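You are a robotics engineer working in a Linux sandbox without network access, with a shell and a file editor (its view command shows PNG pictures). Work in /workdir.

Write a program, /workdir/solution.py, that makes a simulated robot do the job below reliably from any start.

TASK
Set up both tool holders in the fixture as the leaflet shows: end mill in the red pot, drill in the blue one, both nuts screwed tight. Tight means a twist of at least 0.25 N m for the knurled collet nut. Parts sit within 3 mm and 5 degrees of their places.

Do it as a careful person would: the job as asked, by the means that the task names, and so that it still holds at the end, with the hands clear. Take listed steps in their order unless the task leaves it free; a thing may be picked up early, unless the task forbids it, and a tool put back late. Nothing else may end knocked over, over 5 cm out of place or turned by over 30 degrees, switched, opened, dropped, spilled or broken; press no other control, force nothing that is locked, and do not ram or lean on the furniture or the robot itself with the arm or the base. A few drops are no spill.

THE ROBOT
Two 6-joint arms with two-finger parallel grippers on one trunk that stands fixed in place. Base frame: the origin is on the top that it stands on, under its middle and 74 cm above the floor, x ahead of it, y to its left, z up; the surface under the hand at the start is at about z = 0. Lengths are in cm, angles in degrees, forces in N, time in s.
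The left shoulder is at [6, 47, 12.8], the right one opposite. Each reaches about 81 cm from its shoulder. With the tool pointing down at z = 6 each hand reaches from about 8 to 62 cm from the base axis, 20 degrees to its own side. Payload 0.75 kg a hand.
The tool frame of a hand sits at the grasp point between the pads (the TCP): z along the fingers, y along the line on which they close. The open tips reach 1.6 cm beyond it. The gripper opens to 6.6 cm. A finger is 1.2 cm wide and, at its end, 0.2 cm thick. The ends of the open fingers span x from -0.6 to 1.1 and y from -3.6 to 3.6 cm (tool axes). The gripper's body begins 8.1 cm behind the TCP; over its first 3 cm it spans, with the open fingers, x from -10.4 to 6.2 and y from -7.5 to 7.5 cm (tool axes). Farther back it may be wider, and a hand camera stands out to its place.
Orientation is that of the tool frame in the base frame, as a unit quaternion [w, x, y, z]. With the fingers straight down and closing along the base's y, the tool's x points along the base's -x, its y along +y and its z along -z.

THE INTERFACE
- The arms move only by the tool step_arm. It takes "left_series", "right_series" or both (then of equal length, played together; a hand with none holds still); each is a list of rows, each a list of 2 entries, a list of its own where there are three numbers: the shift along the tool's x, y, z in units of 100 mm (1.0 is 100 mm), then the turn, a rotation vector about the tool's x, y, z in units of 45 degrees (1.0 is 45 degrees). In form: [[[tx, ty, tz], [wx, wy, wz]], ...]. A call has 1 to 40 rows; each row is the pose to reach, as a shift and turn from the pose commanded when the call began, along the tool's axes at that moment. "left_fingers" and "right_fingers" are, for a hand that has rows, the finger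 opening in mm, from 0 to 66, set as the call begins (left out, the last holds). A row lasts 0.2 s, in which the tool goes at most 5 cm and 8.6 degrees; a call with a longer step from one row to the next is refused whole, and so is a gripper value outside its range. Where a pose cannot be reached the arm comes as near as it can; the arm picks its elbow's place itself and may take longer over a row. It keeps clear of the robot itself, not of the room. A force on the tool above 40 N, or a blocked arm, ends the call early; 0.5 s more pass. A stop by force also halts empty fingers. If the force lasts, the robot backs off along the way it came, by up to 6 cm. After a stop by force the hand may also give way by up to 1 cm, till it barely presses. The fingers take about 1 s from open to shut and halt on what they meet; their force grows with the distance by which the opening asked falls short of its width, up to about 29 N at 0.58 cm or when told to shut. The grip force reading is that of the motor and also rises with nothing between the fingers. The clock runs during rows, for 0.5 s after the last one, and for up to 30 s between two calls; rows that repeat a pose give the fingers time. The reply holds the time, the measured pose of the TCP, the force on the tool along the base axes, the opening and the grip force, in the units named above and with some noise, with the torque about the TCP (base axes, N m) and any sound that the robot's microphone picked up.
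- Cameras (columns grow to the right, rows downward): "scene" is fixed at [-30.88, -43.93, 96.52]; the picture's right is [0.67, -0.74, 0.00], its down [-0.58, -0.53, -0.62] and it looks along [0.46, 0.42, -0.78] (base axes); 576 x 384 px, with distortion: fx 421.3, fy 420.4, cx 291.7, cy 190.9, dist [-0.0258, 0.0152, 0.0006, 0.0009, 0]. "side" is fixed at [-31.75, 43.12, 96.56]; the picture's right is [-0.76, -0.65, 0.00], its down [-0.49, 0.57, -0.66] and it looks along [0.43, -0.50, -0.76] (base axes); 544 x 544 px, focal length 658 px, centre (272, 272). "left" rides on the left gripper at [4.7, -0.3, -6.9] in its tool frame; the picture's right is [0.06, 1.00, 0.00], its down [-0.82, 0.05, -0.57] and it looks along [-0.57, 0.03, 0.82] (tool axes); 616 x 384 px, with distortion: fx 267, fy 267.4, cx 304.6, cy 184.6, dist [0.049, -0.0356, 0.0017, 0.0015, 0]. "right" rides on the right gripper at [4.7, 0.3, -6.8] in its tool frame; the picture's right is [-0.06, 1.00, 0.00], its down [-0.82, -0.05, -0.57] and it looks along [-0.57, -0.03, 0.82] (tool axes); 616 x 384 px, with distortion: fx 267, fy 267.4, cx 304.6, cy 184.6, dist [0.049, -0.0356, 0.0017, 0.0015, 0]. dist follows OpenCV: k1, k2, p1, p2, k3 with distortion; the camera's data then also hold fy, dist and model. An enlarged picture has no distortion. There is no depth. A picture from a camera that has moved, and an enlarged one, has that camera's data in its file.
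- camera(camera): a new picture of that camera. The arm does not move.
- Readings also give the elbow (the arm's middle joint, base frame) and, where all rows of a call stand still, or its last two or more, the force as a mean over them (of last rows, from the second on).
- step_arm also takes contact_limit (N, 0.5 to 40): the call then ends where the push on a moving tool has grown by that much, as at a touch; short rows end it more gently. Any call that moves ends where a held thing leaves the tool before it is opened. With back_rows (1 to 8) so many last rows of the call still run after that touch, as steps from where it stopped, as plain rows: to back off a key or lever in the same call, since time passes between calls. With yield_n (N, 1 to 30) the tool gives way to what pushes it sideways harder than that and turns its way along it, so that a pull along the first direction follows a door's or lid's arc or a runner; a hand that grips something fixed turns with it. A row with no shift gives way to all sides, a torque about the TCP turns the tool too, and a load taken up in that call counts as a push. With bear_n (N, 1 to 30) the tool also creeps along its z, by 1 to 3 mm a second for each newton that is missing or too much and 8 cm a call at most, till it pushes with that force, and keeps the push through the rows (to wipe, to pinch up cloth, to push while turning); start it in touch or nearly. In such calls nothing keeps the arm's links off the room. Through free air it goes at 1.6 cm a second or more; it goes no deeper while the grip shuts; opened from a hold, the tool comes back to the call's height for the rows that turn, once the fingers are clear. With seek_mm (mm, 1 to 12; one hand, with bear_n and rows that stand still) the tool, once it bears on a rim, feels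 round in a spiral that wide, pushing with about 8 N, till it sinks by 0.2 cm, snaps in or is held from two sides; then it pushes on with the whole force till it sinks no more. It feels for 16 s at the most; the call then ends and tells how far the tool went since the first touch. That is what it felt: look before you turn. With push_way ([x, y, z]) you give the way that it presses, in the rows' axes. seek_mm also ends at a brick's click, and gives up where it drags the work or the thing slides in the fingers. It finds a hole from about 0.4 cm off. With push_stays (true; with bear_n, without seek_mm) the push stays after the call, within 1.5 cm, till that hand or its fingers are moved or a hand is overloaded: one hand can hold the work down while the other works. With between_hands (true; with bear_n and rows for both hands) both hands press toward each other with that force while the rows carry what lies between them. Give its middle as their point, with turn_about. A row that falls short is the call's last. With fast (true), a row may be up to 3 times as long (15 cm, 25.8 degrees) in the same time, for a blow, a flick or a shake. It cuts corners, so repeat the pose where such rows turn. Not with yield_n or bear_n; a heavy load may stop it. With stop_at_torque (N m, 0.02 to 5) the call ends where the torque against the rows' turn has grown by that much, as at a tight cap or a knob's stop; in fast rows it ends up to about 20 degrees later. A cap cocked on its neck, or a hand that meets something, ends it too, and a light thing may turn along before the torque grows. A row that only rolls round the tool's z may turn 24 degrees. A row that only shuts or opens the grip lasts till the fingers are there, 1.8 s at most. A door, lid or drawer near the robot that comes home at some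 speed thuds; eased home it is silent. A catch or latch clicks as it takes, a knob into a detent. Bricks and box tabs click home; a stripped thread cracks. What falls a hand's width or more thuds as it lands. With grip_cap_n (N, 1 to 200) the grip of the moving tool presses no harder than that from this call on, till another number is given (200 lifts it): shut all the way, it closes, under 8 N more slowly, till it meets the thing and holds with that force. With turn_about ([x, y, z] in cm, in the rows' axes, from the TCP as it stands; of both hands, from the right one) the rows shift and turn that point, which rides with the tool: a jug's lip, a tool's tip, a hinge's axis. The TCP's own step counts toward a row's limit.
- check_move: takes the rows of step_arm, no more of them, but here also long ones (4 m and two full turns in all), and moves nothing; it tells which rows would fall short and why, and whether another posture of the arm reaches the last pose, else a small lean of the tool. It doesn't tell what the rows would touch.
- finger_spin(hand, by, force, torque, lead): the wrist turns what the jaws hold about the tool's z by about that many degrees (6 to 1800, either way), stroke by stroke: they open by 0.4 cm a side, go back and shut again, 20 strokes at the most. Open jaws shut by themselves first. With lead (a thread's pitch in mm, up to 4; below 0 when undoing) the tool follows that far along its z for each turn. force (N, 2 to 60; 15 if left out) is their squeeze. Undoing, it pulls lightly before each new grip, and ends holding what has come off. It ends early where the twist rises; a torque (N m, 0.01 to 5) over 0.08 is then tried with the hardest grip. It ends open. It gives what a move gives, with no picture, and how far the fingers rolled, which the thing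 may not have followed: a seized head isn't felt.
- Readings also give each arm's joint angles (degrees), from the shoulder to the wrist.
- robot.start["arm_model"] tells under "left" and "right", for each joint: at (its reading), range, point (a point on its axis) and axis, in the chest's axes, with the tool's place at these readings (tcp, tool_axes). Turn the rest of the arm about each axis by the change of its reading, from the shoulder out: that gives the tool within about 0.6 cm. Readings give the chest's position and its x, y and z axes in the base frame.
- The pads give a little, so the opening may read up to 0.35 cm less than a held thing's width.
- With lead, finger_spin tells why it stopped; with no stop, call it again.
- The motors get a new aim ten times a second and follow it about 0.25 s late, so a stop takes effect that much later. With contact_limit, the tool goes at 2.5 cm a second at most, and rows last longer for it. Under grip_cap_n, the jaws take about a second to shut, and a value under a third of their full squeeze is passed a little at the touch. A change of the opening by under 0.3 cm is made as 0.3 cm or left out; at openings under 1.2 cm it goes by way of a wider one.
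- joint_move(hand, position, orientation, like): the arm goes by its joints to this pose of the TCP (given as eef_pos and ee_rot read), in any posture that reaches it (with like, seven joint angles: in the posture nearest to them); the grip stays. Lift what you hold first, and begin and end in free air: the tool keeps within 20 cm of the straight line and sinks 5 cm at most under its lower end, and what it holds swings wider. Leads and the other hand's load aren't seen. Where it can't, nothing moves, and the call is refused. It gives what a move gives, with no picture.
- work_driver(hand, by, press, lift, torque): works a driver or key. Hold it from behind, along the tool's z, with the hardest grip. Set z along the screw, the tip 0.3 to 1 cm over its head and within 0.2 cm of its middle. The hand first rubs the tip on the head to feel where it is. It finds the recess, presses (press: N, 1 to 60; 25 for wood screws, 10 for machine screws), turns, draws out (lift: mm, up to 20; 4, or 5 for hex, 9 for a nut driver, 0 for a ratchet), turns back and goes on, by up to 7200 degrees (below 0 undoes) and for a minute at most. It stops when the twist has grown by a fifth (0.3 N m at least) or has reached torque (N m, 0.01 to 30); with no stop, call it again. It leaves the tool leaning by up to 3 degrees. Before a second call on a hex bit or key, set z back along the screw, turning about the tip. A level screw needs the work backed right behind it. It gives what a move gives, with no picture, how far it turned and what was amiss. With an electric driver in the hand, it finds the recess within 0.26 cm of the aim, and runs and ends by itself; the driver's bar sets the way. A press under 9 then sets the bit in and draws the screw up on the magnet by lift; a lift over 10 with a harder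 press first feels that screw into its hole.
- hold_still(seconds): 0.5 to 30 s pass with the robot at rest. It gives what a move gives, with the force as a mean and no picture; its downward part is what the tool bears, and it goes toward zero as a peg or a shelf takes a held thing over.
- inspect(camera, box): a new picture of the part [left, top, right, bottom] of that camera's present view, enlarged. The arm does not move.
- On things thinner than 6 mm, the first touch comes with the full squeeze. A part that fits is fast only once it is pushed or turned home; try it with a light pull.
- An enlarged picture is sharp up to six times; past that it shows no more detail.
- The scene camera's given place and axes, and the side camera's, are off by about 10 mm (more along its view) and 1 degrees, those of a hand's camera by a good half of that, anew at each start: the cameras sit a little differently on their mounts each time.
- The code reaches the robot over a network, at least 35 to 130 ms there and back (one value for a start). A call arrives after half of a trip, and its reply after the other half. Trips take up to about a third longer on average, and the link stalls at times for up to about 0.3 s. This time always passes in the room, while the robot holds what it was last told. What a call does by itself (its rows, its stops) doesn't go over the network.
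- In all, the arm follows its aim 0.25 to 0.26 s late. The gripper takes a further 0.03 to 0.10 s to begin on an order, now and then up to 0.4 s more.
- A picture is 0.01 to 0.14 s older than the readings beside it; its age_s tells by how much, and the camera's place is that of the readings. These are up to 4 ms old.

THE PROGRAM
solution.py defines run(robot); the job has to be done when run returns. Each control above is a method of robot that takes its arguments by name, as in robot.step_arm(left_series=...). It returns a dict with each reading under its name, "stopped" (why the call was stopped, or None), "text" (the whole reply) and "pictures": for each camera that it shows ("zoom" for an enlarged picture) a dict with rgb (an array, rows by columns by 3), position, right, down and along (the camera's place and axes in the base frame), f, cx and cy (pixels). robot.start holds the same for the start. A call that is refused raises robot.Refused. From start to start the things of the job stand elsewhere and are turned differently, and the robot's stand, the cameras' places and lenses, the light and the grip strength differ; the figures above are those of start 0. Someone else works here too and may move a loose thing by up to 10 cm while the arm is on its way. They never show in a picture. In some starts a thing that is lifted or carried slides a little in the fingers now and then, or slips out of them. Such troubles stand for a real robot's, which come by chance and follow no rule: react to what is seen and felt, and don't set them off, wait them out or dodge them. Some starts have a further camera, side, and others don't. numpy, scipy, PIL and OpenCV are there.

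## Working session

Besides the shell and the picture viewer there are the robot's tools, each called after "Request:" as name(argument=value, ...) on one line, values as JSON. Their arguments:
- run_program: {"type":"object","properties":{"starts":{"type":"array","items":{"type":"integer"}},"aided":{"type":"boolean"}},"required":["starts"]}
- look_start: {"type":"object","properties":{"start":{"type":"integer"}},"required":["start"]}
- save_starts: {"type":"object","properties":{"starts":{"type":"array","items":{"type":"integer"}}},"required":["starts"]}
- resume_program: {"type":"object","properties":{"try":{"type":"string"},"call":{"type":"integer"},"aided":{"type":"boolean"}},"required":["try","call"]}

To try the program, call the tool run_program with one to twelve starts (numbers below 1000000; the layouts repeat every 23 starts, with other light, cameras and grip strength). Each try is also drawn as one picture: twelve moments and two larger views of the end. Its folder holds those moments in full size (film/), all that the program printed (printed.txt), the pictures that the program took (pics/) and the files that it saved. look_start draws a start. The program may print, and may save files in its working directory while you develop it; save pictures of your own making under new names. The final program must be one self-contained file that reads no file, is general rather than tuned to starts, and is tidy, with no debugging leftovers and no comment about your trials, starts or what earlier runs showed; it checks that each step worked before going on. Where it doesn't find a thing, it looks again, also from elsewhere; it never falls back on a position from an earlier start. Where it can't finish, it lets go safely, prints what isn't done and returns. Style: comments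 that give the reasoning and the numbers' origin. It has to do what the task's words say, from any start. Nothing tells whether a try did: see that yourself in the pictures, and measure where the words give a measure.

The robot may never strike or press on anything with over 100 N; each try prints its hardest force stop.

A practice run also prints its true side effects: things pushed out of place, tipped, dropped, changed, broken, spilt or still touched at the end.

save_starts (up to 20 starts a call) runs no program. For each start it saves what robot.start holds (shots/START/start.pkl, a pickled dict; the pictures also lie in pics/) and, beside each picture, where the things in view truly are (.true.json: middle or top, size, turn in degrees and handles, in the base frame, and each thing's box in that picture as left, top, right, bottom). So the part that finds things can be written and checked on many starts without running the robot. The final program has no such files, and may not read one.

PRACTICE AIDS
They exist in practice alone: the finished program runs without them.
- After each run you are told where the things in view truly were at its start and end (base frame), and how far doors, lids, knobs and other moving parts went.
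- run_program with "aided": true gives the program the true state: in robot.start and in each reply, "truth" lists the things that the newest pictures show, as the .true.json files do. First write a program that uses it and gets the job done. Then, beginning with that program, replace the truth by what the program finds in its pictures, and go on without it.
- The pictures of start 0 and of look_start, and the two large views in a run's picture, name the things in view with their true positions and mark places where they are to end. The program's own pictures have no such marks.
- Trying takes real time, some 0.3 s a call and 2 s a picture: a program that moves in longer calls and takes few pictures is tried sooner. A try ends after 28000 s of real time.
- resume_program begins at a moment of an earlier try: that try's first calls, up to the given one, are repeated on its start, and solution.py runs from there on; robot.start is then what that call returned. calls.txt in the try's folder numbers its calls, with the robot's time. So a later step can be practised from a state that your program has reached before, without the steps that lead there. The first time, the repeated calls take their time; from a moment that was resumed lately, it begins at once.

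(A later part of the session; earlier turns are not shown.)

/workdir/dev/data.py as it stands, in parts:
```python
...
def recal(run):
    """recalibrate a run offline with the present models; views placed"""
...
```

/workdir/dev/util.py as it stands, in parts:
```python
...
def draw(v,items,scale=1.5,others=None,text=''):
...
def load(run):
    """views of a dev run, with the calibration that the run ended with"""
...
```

```bash
cd /workdir; cat src/50_bench.py
```

```text
# ---------------------------------------------------------------------------------------------
# The bench: what is known of it, getting about over it, and finding things on it.
# ---------------------------------------------------------------------------------------------

class Stuck(Exception):
    """A step could not be done this time."""


def area(xs, ys, step):
    return grid(np.arange(*xs, step), np.arange(*ys, step))


# How far a guess may be off (shift, turn): for what stands flat, and for what may lean or lie.
FLAT = np.diag([1, 1, 0.02, 0.002, 0.002, 0.12])
LOOSE = np.diag([0.6, 0.6, 0.5, 0.15, 0.15, 0.15])
SMALL = np.diag([0.4, 0.4, 0.2, 0.05, 0.05, 0.15])

# To find a thing: its solid, its most telling paint, the ways it can rest (on the table, on the
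# board, in the board's holes or in the stand), the spots to try, and how coarse these tries are.
Kind = namedtuple('Kind', 'solid mark rests spots spread')
LEFT_SIDE, RIGHT_SIDE = area((-12, 42), (-18, 46), 1.0), area((-6, 40), (-46, 12), 0.5)
KINDS = {
    'leaflet': Kind(LEAFLET, 'paper', resting(LEAFLET, [13.3], yaws=36), area((32, 54), (-28, 16), 2), FLAT),
    'board': Kind(BOARD, 'cream', resting(BOARD, [1.18], yaws=24)[:12], area((0, 36), (-42, -8), 1.5), FLAT),
    'stand': Kind(STAND, 'cream', resting(STAND, [4.41], yaws=24)[:12], area((-4, 38), (0, 38), 1.5), FLAT),
}
for colour, coat in (('blue', 'gold'), ('red', 'violet')):
    collet, cutter = COLLETS[colour], CUTTERS[colour]
    KINDS[colour, 'holder'] = Kind(HOLDER, 'black', np.concatenate(
        [resting(HOLDER, [6.45, 8]), resting(HOLDER, [2.2], [78, 90], 24)]), LEFT_SIDE, LOOSE)
    KINDS[colour, 'collet'] = Kind(collet, colour, np.concatenate(
        [resting(collet, [1.7, 2.5, 3.8]), resting(collet, [1.15, 3.25], [83], 12)]), RIGHT_SIDE, SMALL)
    KINDS[colour, 'cutter'] = Kind(cutter, coat, np.concatenate(
        [resting(cutter, [4.9]), resting(cutter, [0.5, 2.6], [90], 24)]), RIGHT_SIDE, SMALL)
    KINDS[colour, 'nut'] = Kind(NUT, 'black', resting(NUT, [1.2, 3.3]), RIGHT_SIDE, SMALL)

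# Until it is found, the leaflet may be anywhere at the back. Parts may be moved at any time, so
# the hands travel above a standing holder's height on the left and a cutter's on the right.
UNSEEN_LEAFLET = Thing(Solid([block('other', (28, 58), (-42, 28), (0, 27.5))]))
LITTER = [Thing(Solid([block('other', (-14, 42), ys, (-20, top))]))
          for ys, top in (((-4, 44), 13.5), ((-44, 0), 9))]


def tool_attitude(arm, point, tilt=0.0, lean=0.0, roll=0.0):
    """The tool pointing down over a point, tilted outward, leant sideways and rolled."""
    bearing = heading(point - arm.shoulder[:3, 3])
    return spin(Z, bearing) @ spin(Y, np.pi - tilt) @ spin(X, lean) @ spin(Z, roll)


def effort(a, b):
    """Roughly the seconds that a move from the joints a to b takes."""
    return (np.abs(b - a) * (3.0, 3.0, 2.5, 1.6, 1.6, 1.6)).max(-1)


def some(points, count):
    return points[RNG.permutation(len(points))[:count]]


class Bench:
    """things are the places of all that is found, views the pictures that still hold good,
    and held is the name of what is in a hand, with its pose in the tool's frame."""

    def __init__(self, robot):
        self.left, self.right = Arm(robot, 'left'), Arm(robot, 'right')
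        self.things, self.views, self.held = {}, [], {}

    def known(self, *but):
        return [thing for name, thing in self.things.items() if name not in but] + FEET + ROOM

    def obstacles(self, *but):
        return self.known(*but, *self.held) + ([] if 'leaflet' in self.things else [UNSEEN_LEAFLET])

    def cargo(self):
        """Balls round what is held, in the tool's frame."""
        for name, grip in self.held.items():
            solid = KINDS[name].solid
            along = np.linspace(solid.low[2], solid.high[2], 7)
            return balls(place(grip, np.outer(along, Z)), solid.high[1])
        return None

    # -- getting about ------------------------------------------------------------------------

    def route(self, arm, goal, margin=2.0):
        """The quickest of many paths to the joints goal that keeps the margin, or None.

        The margin allows for the sag and lag of a moving arm. Over an end that is itself nearer
        to something, the path need only not come nearer still."""
        ends = np.array([arm.q, goal])
        tools = arm.tool_at(ends, arm.load)
        rules = [(things, cargo, slope, arm.clearance(ends, things, carried=cargo) - 0.3)
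                 for things, cargo, slope in ((LITTER, None, 1.0), (self.obstacles(), self.cargo(), 0.15))]
        rises = np.array([0, 3, 6, 10, 15, 20])
        over = [arm.solve(pose(np.outer(rises, Z)) @ tool) for tool in tools]
        detours = (ends[0] + RNG.uniform(0.1, 0.9, (120, 1)) * (goal - ends[0])
                   + RNG.normal((0, 0, -15, 0, 0, 0), (15, 12, 15, 10, 25, 20), (120, 6)) * DEG)
        paths = [np.array([ends[0], a, b, goal]) for a, b in product(*over)]
        paths += [np.array([ends[0], over[0][i], via, over[1][j], goal])
                  for via in np.clip(detours, LOWEST, HIGHEST) for i, j in RNG.integers(5, size=(3, 2))]
        paths = [path for path in paths if np.isfinite(path).all() and path[:, 4].min() > 10 * DEG]
        for path in sorted(paths, key=lambda path: effort(path[:-1], path[1:]).sum()):
            qs = np.vstack([np.linspace(a, b, 2 + int(effort(a, b) / 0.1))[1:]
                            for a, b in zip(path, path[1:])])
            away = np.linalg.norm(arm.tool_at(qs, arm.load)[:, None, :2, 3] - tools[:, :2, 3], axis=2)
            if all((arm.clearance(qs[k::3], things, carried=cargo)
                    >= np.minimum(margin, (gaps + slope * away[k::3]).min(1))).all()
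                   for k in range(min(3, len(qs))) for things, cargo, slope, gaps in rules):
                return path[1:]
        return None

    def move(self, arm, path, speed, **options):
        if path is None or not np.isfinite(path).all():
            raise Stuck(f'no clear way for the {arm.side} arm')
        if not arm.follow(path, speed, **options):
            raise Stuck(f'the {arm.side} arm was stopped ({arm.reply["stopped"] or "out of reach"})')

    def travel(self, arm, goal, speed=20.0):
        path = self.route(arm, goal)
        self.move(arm, self.route(arm, goal, margin=1.0) if path is None else path, speed)

    def park(self, arm):
        """High at the arm's own side, where it is in nobody's way."""
        goal = np.array([-5 * arm.sign, 0, 75, 0, 105, 0]) * DEG
        if effort(arm.q, goal) > 0.2:
            self.travel(arm, goal)

    def use(self, arm):
        """Only one arm is over the bench at a time."""
        self.park(self.left if arm is self.right else self.right)
        return arm

    # -- looking ------------------------------------------------------------------------------

    def sees(self, view, camera, points, but=()):
        """Which points a hand's camera at this pose would show, its fingers as in the view."""
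        seen = view.shows(place(inverse(camera), points))
        for thing in self.known(*but):
            seen[seen] = ~thing.hides(camera[:3, 3], points[seen])
        return seen

    def look_at(self, arm, points, distance, earlier=(), but=(), slant=0.0):
        """Take a picture from where most of the points show, and from another side than in the
        earlier views. slant is the least angle of the line of sight from the vertical."""
        need, before = np.ones(len(points)), []
        for view in earlier:
            rays = points - view.eye
            seen = self.sees(view, view.T, points, but) & (np.linalg.norm(rays, axis=1) < 1.6 * distance)
            need = need * np.where(seen, 0.45, 1)
            before.append((seen, rays))
        count = 800
        aims = points[RNG.choice(len(points), count, p=need / need.sum())]
        aims = (aims + np.average(points, 0, need)) / 2
        attitudes = RNG.uniform(-1, 1, (3, count)) * [[50], [35], [140]] * DEG
        cameras = tool_attitude(arm, aims, *attitudes) @ arm.mount
        # The upper middle of the picture, 15 degrees off the camera's axis, is clear of the fingers.
        sight = rotate(cameras, [(0, -0.26, 0.97)])[:, 0]
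        cameras[:, :3, 3] = aims - sight * distance * RNG.uniform(0.9, 1.35, (count, 1))
        qs = arm.solve(cameras @ inverse(arm.mount))
        slants = angle_between(sight, -Z)
        good = np.flatnonzero(np.isfinite(qs[:, 0]) & (slants >= slant) & (slants < 60 * DEG))
        if len(good):
            good = good[arm.clearance(qs[good], self.obstacles() + LITTER, WIDE_OPEN) > 2.0][:80]
        merit = np.zeros(len(good))
        for i, k in enumerate(good):
            rays = points - cameras[k, :3, 3]
            worth = need * self.sees(arm.first_view, cameras[k], points, but)
            worth *= np.minimum(1, 1.2 * distance / np.linalg.norm(rays, axis=1)) ** 2
            for seen, old in before:
                worth *= np.where(seen, np.minimum(1, 0.2 + angle_between(rays, old) / (35 * DEG)), 1)
            merit[i] = worth.sum() / (6 + effort(arm.q, qs[k]))
        for k in good[np.argsort(-merit)[:4]]:
            path = self.route(arm, qs[k])
            if path is not None:
                self.move(arm, path, 20, opening=WIDE_OPEN)
                return self.look(arm)
        raise Stuck(f'no place for the {arm.side} hand to look from')

    def look_over(self, arm, name, earlier=(), slant=0.0):
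        """Take a close picture of a thing whose place is known."""
        thing = self.things[name]
        points = place(thing.T, some(thing.solid.creases[:, :3], 40))
        return self.look_at(arm, points, 18 + thing.solid.radius, earlier, [name], slant)

    def look(self, arm):
        """Take a picture; where it shows the fixture, that sharpens the arm's calibration."""
        view = arm.look()
        for name, grip in self.held.items():
            self.things[name].T = view.tool @ grip
        fit = self.sight_fixture(view) if len(arm.sightings) < 3 else Fit(
            FIXTURE, self.things['fixture'].T, [view], self.known('fixture'), LOOSE / 3)
        view.anchored = fit is not None and fit.support > 0.62 and fit.count > 80
        if view.anchored:
            flat = pose(fit.T[:3, 3] * (1, 1, 0), heading(fit.T[:3, 0]) * Z)
            fixture = self.things.setdefault('fixture', Thing(FIXTURE, flat))
            arm.add_sighting(view, fit)
            # Once other things are placed by it, the fixture's place is no longer open to change.
            free = len(self.things) == 1
            arms = [one for one in (self.left, self.right) if one.sightings] if free else [arm]
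            calibrate(arms, fixture, free)
            view.place()
        self.views.append(view)
        return view

    def sight_fixture(self, view):
        """Search a view for the fixture. An uncalibrated hand may point 10 degrees off, which is
        7 cm sideways and 3 cm in height at the table."""
        view.expect([TABLE] + FEET + ROOM)
        rests = resting(FIXTURE, FIXTURE.middle[2] + np.array([-3, 0, 3]), yaws=20)
        if 'fixture' in self.things:
            rests = rests[angle_between(rests[:, :3, 0], self.things['fixture'].T[:3, 0]) < 30 * DEG]
        found = search(FIXTURE, rests, area((0, 34), (-26, 16), 1.5), [view], LOOSE * 1.5)
        fits = [Fit(FIXTURE, T, [view], ROOM, LOOSE * 2, (8, 6, 4, 3, 2, 2)) for T in found]
        # True fits score 1.3 to 1.8 in edges and colours together, chance fits under 1.1.
        scores = [(fit.support + view.rate(FIXTURE, fit.T[None])[0]) * (fit.count > 250) for fit in fits]
        return fits[np.argmax(scores)] if max(scores, default=0) > 1.25 else None

    def get_bearings(self, arm):
        """Find the camera's mount and the fixture, and calibrate the arm on four sightings."""
        mounted, views = arm.find_mount(arm.first_view), []
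        for _ in range(10):
            if 'fixture' in self.things:
                points = place(self.things['fixture'].T, some(FIXTURE.creases[:, :3], 50))
            else:
                points = np.insert(area((6, 28), (-16, 6), 4), 2, 4, axis=1)
            views.append(self.look_at(arm, points, 32, views, ['fixture'], 15 * DEG))
            if not mounted:
                arm.sightings.clear()
                mounted = arm.find_mount(views[-1])
            if len(arm.sightings) >= 4:
                return
        raise Stuck(f'the {arm.side} hand cannot make out its fingers and the fixture')

    # -- finding ------------------------------------------------------------------------------

    def spot(self, name):
        """Search the views for a thing. Its likeliest pose or None, and whether that is sure."""
        solid, mark, rests, spots, spread = KINDS[name]
        views, others = self.views[-14:], self.known(name)
        for view in views:
            view.place()
            view.expect([TABLE] + others)
        for T in search(solid, rests, spots, views, spread, 4) if views else ():
            if agreement(solid, T, views, mark) < 0.1:
                continue
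            # From beyond 35 cm a small part is only a dozen pixels wide.
            middle = place(T, solid.middle)
            votes = [view for view in views if view.rate(solid, T[None], 3)[0] > 0.2
                     and np.linalg.norm(view.eye - middle) < 32 + 2 * solid.radius]
            rays = np.array([view.eye - middle for view in votes])
            if len(votes) < 2 or angle_between(rays[:, None], rays).max() < 25 * DEG:
                return T, False
            fit = Fit(solid, T, votes, others, spread / 2)
            return fit.T, fit.support > 0.5
        return None, False

    def find(self, arm, name):
        """Look about till a thing is found: where it seems to be, round where it last was, and
        then all over its side of the bench."""
        kind, last = KINDS[name], self.things.pop(name, None)
        for attempt in range(14):
            T, sure = self.spot(name)
            if sure:
                self.things[name] = Thing(kind.solid, T)
                return
            points, distance = np.insert(kind.spots, 2, 2, axis=1), 32
            if T is not None and attempt % 3 < 2:
                points, distance = place(T, kind.solid.creases[:, :3]), 18 + kind.solid.radius
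            elif last is not None and attempt < 4:
                points = points[np.argsort(np.linalg.norm(points - last.middle, axis=1))[:len(points) // 6]]
            self.look_at(self.use(arm), some(points, 120), distance, self.views)
        raise Stuck(f'the {describe(name)} is not to be seen')


def describe(name):
    if isinstance(name, str):
        return name
    colour, part = name
    return {'red': 'end mill', 'blue': 'drill'}[colour] if part == 'cutter' else f'{part} for the {colour} pot'
```

```bash
cd /workdir; cat dev/hooks.py dev/util.py dev/data.py dev/t5.py dev/x_survey.py dev/fake.py dev/ed.py build.py
```

```text
# ===== dev hooks (not in the final program) =====
import pickle as _pk, time as _tm, traceback as _tb
np.set_printoptions(precision=2, suppress=True, linewidth=200)
_LOG = open('log.txt', 'w')
_STATE = dict(t=0.0, n=0, views=[], calls=[], truth={}, bench=None, npic=0)
def log(*a):
    print(f"[{_STATE['n']:3d} {_STATE['t']:6.1f} c{_tm.process_time():5.0f}]", *a, file=_LOG, flush=True)
class _Spy:
    def __init__(s, r):
        s.r = r; s.start = r.start; s.Refused = r.Refused; s.note(r.start)
    def note(s, r):
        _STATE['t'] = r.get('time', _STATE['t'])
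        _STATE['last_truth'] = r.get('truth')
    def __getattr__(s, name):
        def call(**kw):
            r = getattr(s.r, name)(**kw); _STATE['n'] += 1; s.note(r)
            _STATE['calls'].append((name, kw, {k: v for k, v in r.items() if k != 'pictures'}))
            extra = [l for l in r['text'].split('\n') if any(w in l for w in ('leant', 'out of reach', 'sound', 'heard', 'thud', 'click', 'crack'))]
            if r.get('stopped') or extra: log('!!', name, r.get('stopped'), extra)
            return r
        return call
_vinit = View.__init__
def _view_init(s, picture, arm):
    _vinit(s, picture, arm); s.anchored = False
    s.rec = dict(n=_STATE['n'], side=arm.side, q=arm.q, opening=arm.opening, load=arm.load, meta={k: v for k, v in picture.items() if k != 'rgb'},
                 png=cv2.imencode('.jpg', picture['rgb'], [1, 98, cv2.IMWRITE_JPEG_SAMPLING_FACTOR, cv2.IMWRITE_JPEG_SAMPLING_FACTOR_444])[1], truth=_STATE.get('last_truth'))
    _STATE['views'].append(s.rec)
View.__init__ = _view_init
_vplace = View.place
def _snap(b):
    return {k: t.T.copy() for k, t in b.things.items()}
_look = Bench.look
def _bench_look(s, arm, *a, **k):
    v = _look(s, arm, *a, **k)
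    v.rec.update(terms=arm.terms.copy(), seat=arm.seat, mount=arm.mount, things=_snap(s), anchored=v.anchored, table=arm.table_colour)
    log('look', len(_STATE['views']) - 1, arm.side, 'tcp', v.tool[:3, 3], 'q', (arm.q / DEG).round(), 'anch', v.anchored, _STATE.get('fit'))
    return v
Bench.look = _bench_look
_finit = Fit.__init__
def _fit_init(s, solid, guess, *a, **k):
    _finit(s, solid, guess, *a, **k)
    _STATE['fit'] = (round(float(s.support), 2), s.count, round(float(np.linalg.norm(place(s.T, solid.middle) - place(guess, solid.middle))), 2))
Fit.__init__ = _fit_init
_binit = Bench.__init__
def _bench_init(s, robot):
    _STATE['bench'] = s; _binit(s, robot)
Bench.__init__ = _bench_init
def _save():
    b = _STATE['bench']
    _pk.dump(dict(views=_STATE['views'], calls=_STATE['calls'], things=_snap(b), arms={a.side: dict(terms=a.terms, seat=a.seat, mount=a.mount, table=a.table_colour, sightings=a.sightings) for a in (b.left, b.right)}), open('rec.pkl', 'wb'))
def wrap_run(f):
    def run(robot):
        try: f(_Spy(robot))
        except Exception:
            log(_tb.format_exc()); print(_tb.format_exc()[-200:])
        finally: _save()
    return run
_spot = Bench.spot
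def _bench_spot(s, name):
    _STATE['fit'] = None; T, sure = _spot(s, name)
    log('spot', name, sure, None if T is None else (place(T, KINDS[name].solid.middle), round(angle_between(T[:3, 2], Z) / DEG)), _STATE.get('fit'))
    return T, sure
Bench.spot = _bench_spot
if 'run' in globals(): run = wrap_run(run)
import sys,time,pickle,glob,json,os; sys.path[:0]=['/workdir/dev','/workdir']
import sol; from sol import *
from mont import mont
np.set_printoptions(precision=2,suppress=True,linewidth=190)
def pic(path):
    j=json.load(open(path[:-4]+'.json')); j['rgb']=cv2.imread(path)[...,::-1]; return j
def draw(v,items,scale=1.5,others=None,text=''):
    im=cv2.resize((255*(v.rgb[...,::-1]/255.)**0.7).astype(np.uint8),None,fx=scale,fy=scale,interpolation=cv2.INTER_CUBIC)
    for k,(solid,T) in enumerate(items):
        rows=solid.outline(place(inverse(T),v.eye)); W=place(T,rows[:,:3]); L=place(inverse(v.T),W); ok=v.shows(L)
        for s2,T2 in items:
            if T2 is not T: ok[ok]=~Thing(s2,T2).hides(v.eye,W[ok])
        for u in (v.project(L[ok])+.5)*scale-.5: cv2.circle(im,tuple((u*16).round().astype(int).tolist()),12,[(0,255,255),(255,0,255),(255,255,0),(0,128,255)][k%4],-1,cv2.LINE_AA,4)
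    cv2.putText(im,text,(4,16),0,.55,(255,255,255),1,cv2.LINE_AA)
    return im
class Stub:
    def __init__(s,start): s.start=start
    def camera(s,camera): return dict(pictures={camera:s.next})
def start_of(run):
    return pickle.load(open('/workdir/shots/%d/start.pkl'%int(run.split('start')[1]),'rb'))
def load(run):
    """views of a dev run, with the calibration that the run ended with"""
    R=pickle.load(open(f'/workdir/runs/{run}/rec.pkl','rb')); V=[]; b=None
    for r in R['views']:
        p=dict(r['meta']); p['rgb']=cv2.imdecode(r['png'],1); r['pic']=p
    st=dict(R['calls'][0][2]); st['pictures']={r['side']:r['pic'] for r in R['views'][:2]}
    b=Bench(Stub(st))
    for a in (b.left,b.right):
        A=R['arms'][a.side]; a.terms,a.seat,a.mount,a.table_colour,a.sightings=A['terms'],A['seat'],A['mount'],A['table'],A['sightings']
    return b,R
def view(b,r,then=False):
    a=getattr(b,r['side']); a.q,a.opening,a.load=r['q'],r['opening'],r['load']
    if then and 'terms' in r: a.terms,a.mount,a.seat=r['terms'],r['mount'],r['seat']
    v=View(r['pic'],a); v.rec=r; return v
from shape import *
GOOD=['010_start%d'%s for s in (0,3,4,6,7,8,11,14,15,19)]
def solid_of(n):
    if 'nut' in n: return NUT
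    if 'board' in n: return BOARD
    if 'collet' in n: return COLLETS[n.split()[0]]
    return {'fixture':FIXTURE,'holder':HOLDER,'mill':CUTTERS['red'],'drill':CUTTERS['blue'],'leaflet':LEAFLET,'stand':STAND}[n.split()[-1]]
def all_truth(start,R=None):
    ts={}
    L=[t for f in glob.glob(f'shots/{start}/pics/*.true.json') for t in json.load(open(f))['things']]
    if R: L+=[t for r in R['views'] for t in (r['truth'] or [])]
    for t in L: ts.setdefault((t['name'],tuple(np.round(t['centre'],0))),t)
    return list(ts.values())
def recal(run):
    """recalibrate a run offline with the present models; views placed"""
    b,R=load(run); F=Thing(FIXTURE,R['things']['fixture']); V=[view(b,r) for r in R['views'][2:]]
    if run<'011':
        for a in (b.left,b.right): a.terms=a.terms.copy(); a.terms[14]+=0.3*bool(a.sightings)
    for a in (b.left,b.right): a.sightings=[]
    for v in V:
        v.place(); fit=Fit(FIXTURE,F.T,[v],[],LOOSE/3); v.anchored=fit.support>.6 and fit.count>80
        if v.anchored: v.arm.add_sighting(v,fit)
    calibrate([a for a in (b.left,b.right) if a.sightings],F,True)
    for v in V: v.place()
    b.things['fixture']=F
    ts=all_truth(int(run.split('start')[1]),R); tf=[t for t in ts if 'fixture' in t['name']][0]
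    W=pose(F.T[:3,3]-np.array(tf['centre'])*(1,1,0))
    return b,V,ts,W
def scene(run):
    """things of a run at truth-started, fitted poses"""
    b,V,ts,W=recal(run); out={}
    order=lambda t:[w in t['name'] for w in('fixture','leaflet','stand','board','')].index(True)
    for t in sorted(ts,key=order):
        n=t['name']; S=solid_of(n); T=truth_pose(t,S,W); c=place(W,t['centre'])
        vs=[v for v in V if v.shows(place(inverse(v.T),c[None]))[0] and np.linalg.norm(c-v.eye)<(45 if 'leaf' not in n else 80)]
        if order(t)<4: T=W@pose(np.array(t['centre'])*(1,1,0),Z*t['yaw']*DEG)
        if 'fixture' in n: T=b.things['fixture'].T
        elif not vs: continue
        else:
            sp=FLAT*.4 if order(t)<4 else np.array([.3,.3,.05,.01,.01,.01])
            if 'holder' in n or t['tilt']>20:
                for v in vs: v.expect([TABLE]+list(out.values()))
                ps=pose(c)@resting(S,[0],[t['tilt']],36); ps=np.concatenate([ps@spin(Z,a*DEG) for a in (0,45,90,135)])
                sc=rate(S,ps,vs,8); T,_=polish(S,ps[np.argsort(-sc)[:10]],vs,LOOSE/2); sp=LOOSE/2
            f=Fit(S,T,vs,list(out.values()),sp); T=f.T
        th=Thing(S,T); th.t=t; th.support=f.support if 'fixture' not in n else 1; out[n+str(len(out))]=th
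    return b,V,out,W
from data import *
for run in GOOD[:]:
    b,V,ts,W=recal(run); out=[]; t0=time.time(); left=any(v.arm is b.left for v in V)
    for n in ('leaflet','stand',('red','holder'),('blue','holder'),'board',('red','nut'),('blue','nut'),('red','collet'),('blue','collet'),('blue','cutter'),('red','cutter')):
        w=describe(n).split()[0]; w={'collet':n[0]+' collet'}.get(w,w)
        if w in('stand','holder') and not left: continue
        b.views=V[4:] if w in('stand','holder') else V[:14]
        T,sure=b.spot(n)
        if T is None: out.append(w+' None'); continue
        S=KINDS[n].solid; m=place(inverse(W),place(T,S.middle)); err=min([np.linalg.norm(m-t['centre']) for t in ts if w in t['name']]+[99])
        out.append(f"{w[:6]} {'' if sure else '?'}{err:.1f} {agreement(S,T,b.views,KINDS[n].mark):.2f}")
        if sure: b.things[n]=Thing(S,T)
    print(run,round(time.time()-t0),' | '.join(out))
@wrap_run
def run(robot):
    b=Bench(robot)
    b.get_bearings(b.use(b.right)); b.get_bearings(b.use(b.left))
    for n in ('leaflet','stand',('red','holder'),('blue','holder')): b.find(b.left,n)
    for n in ('board',('red','nut'),('blue','nut'),('red','collet'),('blue','collet'),('blue','cutter'),('red','cutter')): b.find(b.right,n)
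    for a in (b.left,b.right): b.park(a)
# kinematic stand-in for the robot: checks that the planning code runs; pictures are the start's
import pickle,numpy as np,sys,os
class Fake:
    class Refused(Exception): pass
    def __init__(s,S,start):
        s.S=S; s.start=pickle.load(open(f'/workdir/shots/{start}/start.pkl','rb')); s.r=dict(s.start)
        s.a={h:S.Arm(s,h) for h in('left','right')}; s.T={h:a.nominal(a.q) for h,a in s.a.items()}
    def step_arm(s,**kw):
        S=s.S
        for h,a in s.a.items():
            if h+'_series' in kw:
                P=s.T[h]@S.twist(np.array(kw[h+'_series']).reshape(-1,6)*np.repeat([10,np.pi/4],3)); A=np.concatenate([s.T[h][None],P]); d=S.untwist(S.inverse(A[:-1])@A[1:])
                assert np.linalg.norm(d[:,:3],axis=1).max()<5 and np.linalg.norm(d[:,3:],axis=1).max()<8.6*S.DEG
                s.T[h]=P[-1]; q=S.joint_angles(S.inverse(a.shoulder)@P[-1])/S.DEG*np.where([1,0,0,1,0,1],-a.sign,1)
                s.r[h+'_joint angles']=np.insert(q,2,0).round(1); s.r[h+'_eef_pos']=P[-1][:3,3]; s.r[h+'_ee_rot']=np.roll(S.Rotation.from_matrix(P[-1][:3,:3]).as_quat(),1); s.r['time']+=.2*len(P)+.5
        return dict(s.r)
    def camera(s,camera):
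        C=s.T[camera]@s.a[camera].told_mount; p=dict(s.start['pictures'][camera]); p.update(position=C[:3,3],right=C[:3,0],down=C[:3,1],along=C[:3,2]); return dict(text='',pictures={camera:p})
if __name__=='__main__':
    sys.path.insert(0,'/workdir'); os.makedirs('/tmp/f',exist_ok=True); os.chdir('/tmp/f'); import solution as S
    S.run(Fake(S,int(sys.argv[1]))); print(open('log.txt').read()[-3000:])
def edit(p,*pairs):
    p='/workdir/'+p; s=open(p).read()
    for a,b in zip(pairs[::2],pairs[1::2]):
        assert s.count(a)==1,(s.count(a),a)
        s=s.replace(a,b)
    open(p,'w').write(s)
def between(p,a,b,new):
    p='/workdir/'+p; s=open(p).read(); i=s.index(a); j=s.index(b,i) if b else len(s)
    open(p,'w').write(s[:i]+new+s[j:])
import sys,glob
src='\n\n'.join(open(f).read().rstrip('\n')+'\n' for f in sorted(glob.glob('/workdir/src/*.py')))
open('/workdir/dev/sol.py','w').write(src)
extra=sys.argv[1:] 
if extra==['lib']: sys.exit()
if extra!=['final']:
    for f in ['dev/hooks.py']+extra: src+='\n\n'+open('/workdir/'+f).read()
open('/workdir/solution.py','w').write(src)
print(len(src.splitlines()),'lines')
```

View /workdir/start0/pics/000_side.png

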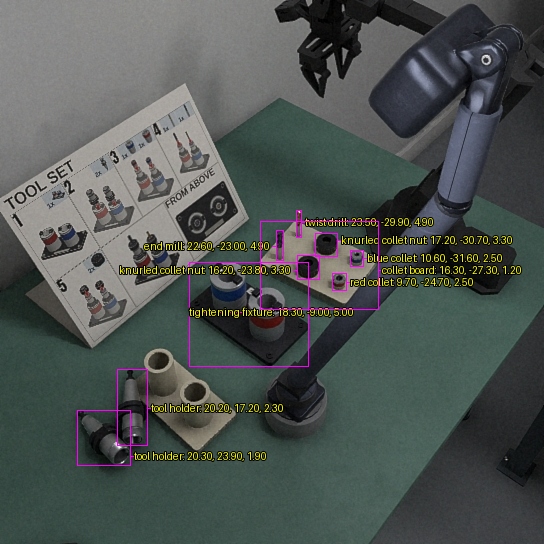

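```bash
cd /workdir; cat dev/shape.py | head -40; python3 - <<'E'
import json
for s in (0,11):
    t=json.load(open(f'shots/{s}/pics/000_scene.true.json'))
    for x in t['things']: print({k:v for k,v in x.items() if k not in('box',)})
E
```

```text
from util import *
import inspect as I
def raw(solid,eye): return np.vstack([solid.creases]+[r for p in solid.pieces for r in p.limbs(eye,solid.step)])
def defaults(make): return {k:p.default for k,p in I.signature(make).parameters.items() if p.default is not I._empty}
def fit_shape(make,objs,fixed=(),reaches=(14,10,7,5,4,3,3),sig=0.15,cam=0.06):
    """objs: list of dict(args,T,views,spread,others)"""
    P=defaults(make); names=[k for k in P if k not in fixed]; P0=dict(P); n=len(names)
    nv=sum(len(o['views']) for o in objs); N=n+6*len(objs)+3*nv; X=np.zeros(N)
    prior=np.r_[[sig]*n,np.concatenate([o['spread'] for o in objs]),[cam]*3*nv]
    for reach in reaches:
        Js=[];es=[];iv=0
        for io,o in enumerate(objs):
            S=make(*o['args'],**P); Sk=[make(*o['args'],**{**P,k:P[k]+1e-4}) for k in names]; o['S']=S
            for v in o['views']:
                c=n+6*len(objs)+3*iv; iv+=1; T=pose(X[c:c+3])@o['T']; v.Tobj=T
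                eye=place(inverse(T),v.eye); rows=raw(S,eye); W=place(T,rows[:,:3]); L=place(inverse(v.T),W)
                ok=~S.hides(eye,rows[:,:3])&v.shows(L)
                for t in o.get('others',()): ok&=~t.hides(v.eye,W)
                if not ok.any(): continue
                M=inverse(v.T)@T; L=L[ok]; uv=v.project(L); al=unit(v.project(L+.01*rotate(M,rows[ok,3:]))-uv); nm=al[:,::-1]*(1,-1)
                e=v.edge_offsets(uv,nm,reach); J=np.zeros((len(e),N))
                for k,s2 in enumerate(Sk):
                    r2=raw(s2,eye)
                    if len(r2)==len(rows): J[:,k]=((v.project(place(M,r2[ok,:3]))-uv)*nm).sum(1)/1e-4
                sl=rotate(v.T,np.c_[nm,-(nm*L[:,:2]).sum(1)/L[:,2]]*v.f/L[:,2:])
                J[:,n+6*io:n+6*io+6]=np.c_[sl,np.cross(W[ok]-place(T,S.middle),sl)]; J[:,c:c+3]=sl
                f=np.isfinite(e); Js.append(J[f]); es.append(e[f])
        J=np.vstack(Js); e=np.concatenate(es); d=np.zeros(N)
        for _ in range(5):
            w=1/(1+((e-J@d)/(.25*reach))**2); H=J.T@(w[:,None]*J)+np.diag(prior**-2.); d=np.linalg.solve(H,J.T@(w*e)-X*prior**-2.)
        X+=d
        for k,nm_ in enumerate(names): P[nm_]=P0[nm_]+X[k]
        for io,o in enumerate(objs): o['T']=nudged(o['S'],o['T'],d[n+6*io:n+6*io+6])
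    sd=np.sqrt(np.diag(np.linalg.inv(H)))
    print(make.__name__,' '.join(f'{k}={P[k]:.3f}({sd[i]:.2f})' for i,k in enumerate(names)),'inl',(np.abs(e-J@d)<1).mean().round(2))
    return P
def truth_pose(t,S,W):
    return W@pose(t['centre'],Z*t['yaw']*DEG)@spin(Y,t['tilt']*DEG)@pose(-S.middle)
def zooms():
    out={}
{'name': 'tightening fixture', 'centre': [18.3, -9.0, 5.0], 'size': [20.0, 11.0, 10.0], 'yaw': 0.0, 'tilt': 0, 'foot_top_z': [0.0, 10.0]}
{'name': 'tool holder', 'centre': [20.2, 17.2, 2.3], 'size': [4.3, 4.6, 12.9], 'yaw': -130.0, 'tilt': 90, 'foot_top_z': [-0.7, 5.3]}
{'name': 'red collet', 'centre': [9.7, -24.7, 2.5], 'size': [2.4, 2.4, 3.4], 'yaw': -82.0, 'tilt': 0, 'foot_top_z': [0.8, 4.2]}
{'name': 'end mill', 'centre': [22.6, -23.0, 4.9], 'size': [1.2, 1.2, 8.3], 'yaw': -82.0, 'tilt': 0, 'foot_top_z': [0.8, 9.1]}
{'name': 'tool holder', 'centre': [20.3, 23.9, 1.9], 'size': [4.3, 4.6, 12.9], 'yaw': -6.0, 'tilt': 77, 'foot_top_z': [-1.6, 5.5]}
{'name': 'blue collet', 'centre': [10.6, -31.6, 2.5], 'size': [2.4, 2.4, 3.4], 'yaw': -82.0, 'tilt': 0, 'foot_top_z': [0.8, 4.2]}
{'name': 'twist drill', 'centre': [23.5, -29.9, 4.9], 'size': [0.8, 0.8, 8.2], 'yaw': -82.0, 'tilt': 0, 'foot_top_z': [0.8, 9.0]}
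{'name': 'knurled collet nut', 'centre': [16.2, -23.8, 3.3], 'size': [4.1, 4.1, 2.4], 'yaw': -82.0, 'tilt': 0, 'foot_top_z': [2.1, 4.5]}
{'name': 'knurled collet nut', 'centre': [17.2, -30.7, 3.3], 'size': [4.1, 4.1, 2.4], 'yaw': -82.0, 'tilt': 0, 'foot_top_z': [2.1, 4.5]}
{'name': 'collet board', 'centre': [16.3, -27.3, 1.2], 'size': [13.5, 19.0, 2.4], 'yaw': -82.0, 'tilt': 0, 'foot_top_z': [0.0, 2.5]}
{'name': 'tightening fixture', 'centre': [18.4, -4.1, 5.0], 'size': [20.0, 11.0, 10.0], 'yaw': -177.0, 'tilt': 0, 'foot_top_z': [0.0, 10.0]}
{'name': 'tool holder', 'centre': [7.9, 4.5, 2.1], 'size': [4.3, 4.6, 12.9], 'yaw': -23.0, 'tilt': 90, 'foot_top_z': [0.0, 4.3]}
{'name': 'red collet', 'centre': [12.4, -16.8, 1.7], 'size': [2.4, 2.4, 3.4], 'yaw': 105.0, 'tilt': 0, 'foot_top_z': [0.0, 3.4]}
{'name': 'end mill', 'centre': [25.2, -22.3, 4.9], 'size': [1.2, 1.2, 8.3], 'yaw': -94.0, 'tilt': 0, 'foot_top_z': [0.8, 9.1]}
{'name': 'tool holder', 'centre': [20.2, 16.7, 8.0], 'size': [4.3, 4.6, 12.9], 'yaw': -78.0, 'tilt': 0, 'foot_top_z': [1.6, 14.5]}
{'name': 'blue collet', 'centre': [4.9, -25.6, 1.1], 'size': [2.4, 2.4, 3.4], 'yaw': 169.0, 'tilt': 83, 'foot_top_z': [-0.3, 2.6]}
{'name': 'twist drill', 'centre': [24.7, -29.3, 4.9], 'size': [0.8, 0.8, 8.2], 'yaw': -94.0, 'tilt': 0, 'foot_top_z': [0.8, 9.0]}
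{'name': 'knurled collet nut', 'centre': [18.8, -21.9, 3.3], 'size': [4.1, 4.1, 2.4], 'yaw': -94.0, 'tilt': 0, 'foot_top_z': [2.1, 4.5]}
{'name': 'knurled collet nut', 'centre': [18.3, -28.8, 3.3], 'size': [4.1, 4.1, 2.4], 'yaw': -94.0, 'tilt': 0, 'foot_top_z': [2.1, 4.5]}
{'name': 'collet board', 'centre': [18.2, -25.3, 1.2], 'size': [13.5, 19.0, 2.4], 'yaw': -94.0, 'tilt': 0, 'foot_top_z': [0.0, 2.5]}
{'name': 'tool set leaflet', 'centre': [44.9, -11.8, 13.3], 'size': [42.0, 19.3, 26.5], 'yaw': -93.0, 'tilt': 0, 'foot_top_z': [0.0, 26.5]}
{'name': 'taper stand', 'centre': [16.1, 15.8, 4.3], 'size': [9.0, 17.0, 8.7], 'yaw': -78.0, 'tilt': 0, 'foot_top_z': [0.0, 8.7]}
```

```bash
cd /workdir; python3 build.py lib; cat > dev/t6.py <<'E'
from data import *
ims=[]
for run in ('010_start0','010_start14','010_start11'):
    b,V,ts,W=recal(run)
    print(run,[(i,v.arm.side[0],v.eye.round()) for i,v in enumerate(V)])
    for i in (8,9,10,11):
        if i<len(V): ims.append(draw(V[i],[],1,text=f'{run} {i}'))
cv2.imwrite('v/a.png',np.vstack([np.hstack(ims[i:i+2]) for i in range(0,6,2)]))
E
python3 dev/t6.py
```

```text
010_start0 [(0, 'r', array([ 29., -23.,  38.])), (1, 'r', array([25., -4., 30.])), (2, 'r', array([ 10., -19.,  40.])), (3, 'r', array([ 14., -30.,  30.])), (4, 'r', array([ 16., -35.,  35.])), (5, 'r', array([ 26., -18.,  36.])), (6, 'r', array([  5., -27.,  28.])), (7, 'r', array([ 22., -44.,  37.])), (8, 'r', array([ 15., -48.,  28.]))]
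010_start14 [(0, 'r', array([ 28., -23.,  38.])), (1, 'r', array([ 13., -19.,  31.])), (2, 'r', array([ 5., -1., 30.])), (3, 'r', array([ -3., -16.,  28.])), (4, 'r', array([  2., -10.,  29.])), (5, 'r', array([ -6., -28.,  30.])), (6, 'r', array([ 13., -29.,  38.])), (7, 'r', array([  9., -43.,  37.])), (8, 'r', array([ 27., -58.,  27.])), (9, 'l', array([20., 18., 44.])), (10, 'l', array([21., -3., 40.])), (11, 'l', array([ 3.,  5., 31.])), (12, 'l', array([ 9.,  2., 38.])), (13, 'l', array([14., 12., 36.])), (14, 'l', array([-5., 18., 36.])), (15, 'l', array([-22.,  21.,  28.])), (16, 'l', array([-21.,  12.,  30.])), (17, 'l', array([-25.,  23.,  22.]))]
010_start11 [(0, 'r', array([ 28., -22.,  38.])), (1, 'r', array([ 13., -18.,  35.])), (2, 'r', array([  5., -27.,  24.])), (3, 'r', array([ 5., -5., 30.])), (4, 'r', array([ -1., -15.,  28.])), (5, 'r', array([ -2., -34.,  35.])), (6, 'r', array([ 12., -24.,  36.])), (7, 'r', array([ 19., -35.,  40.])), (8, 'r', array([ 21., -43.,  31.])), (9, 'l', array([23., 19., 43.])), (10, 'l', array([10.,  2., 31.])), (11, 'l', array([ 7., 13., 29.])), (12, 'l', array([-4., 15., 27.])), (13, 'l', array([-3., 28., 33.])), (14, 'l', array([ 5., 15., 37.])), (15, 'l', array([ 9.,  5., 34.])), (16, 'l', array([16.,  3., 26.])), (17, 'l', array([-19.,  21.,  35.]))]
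```

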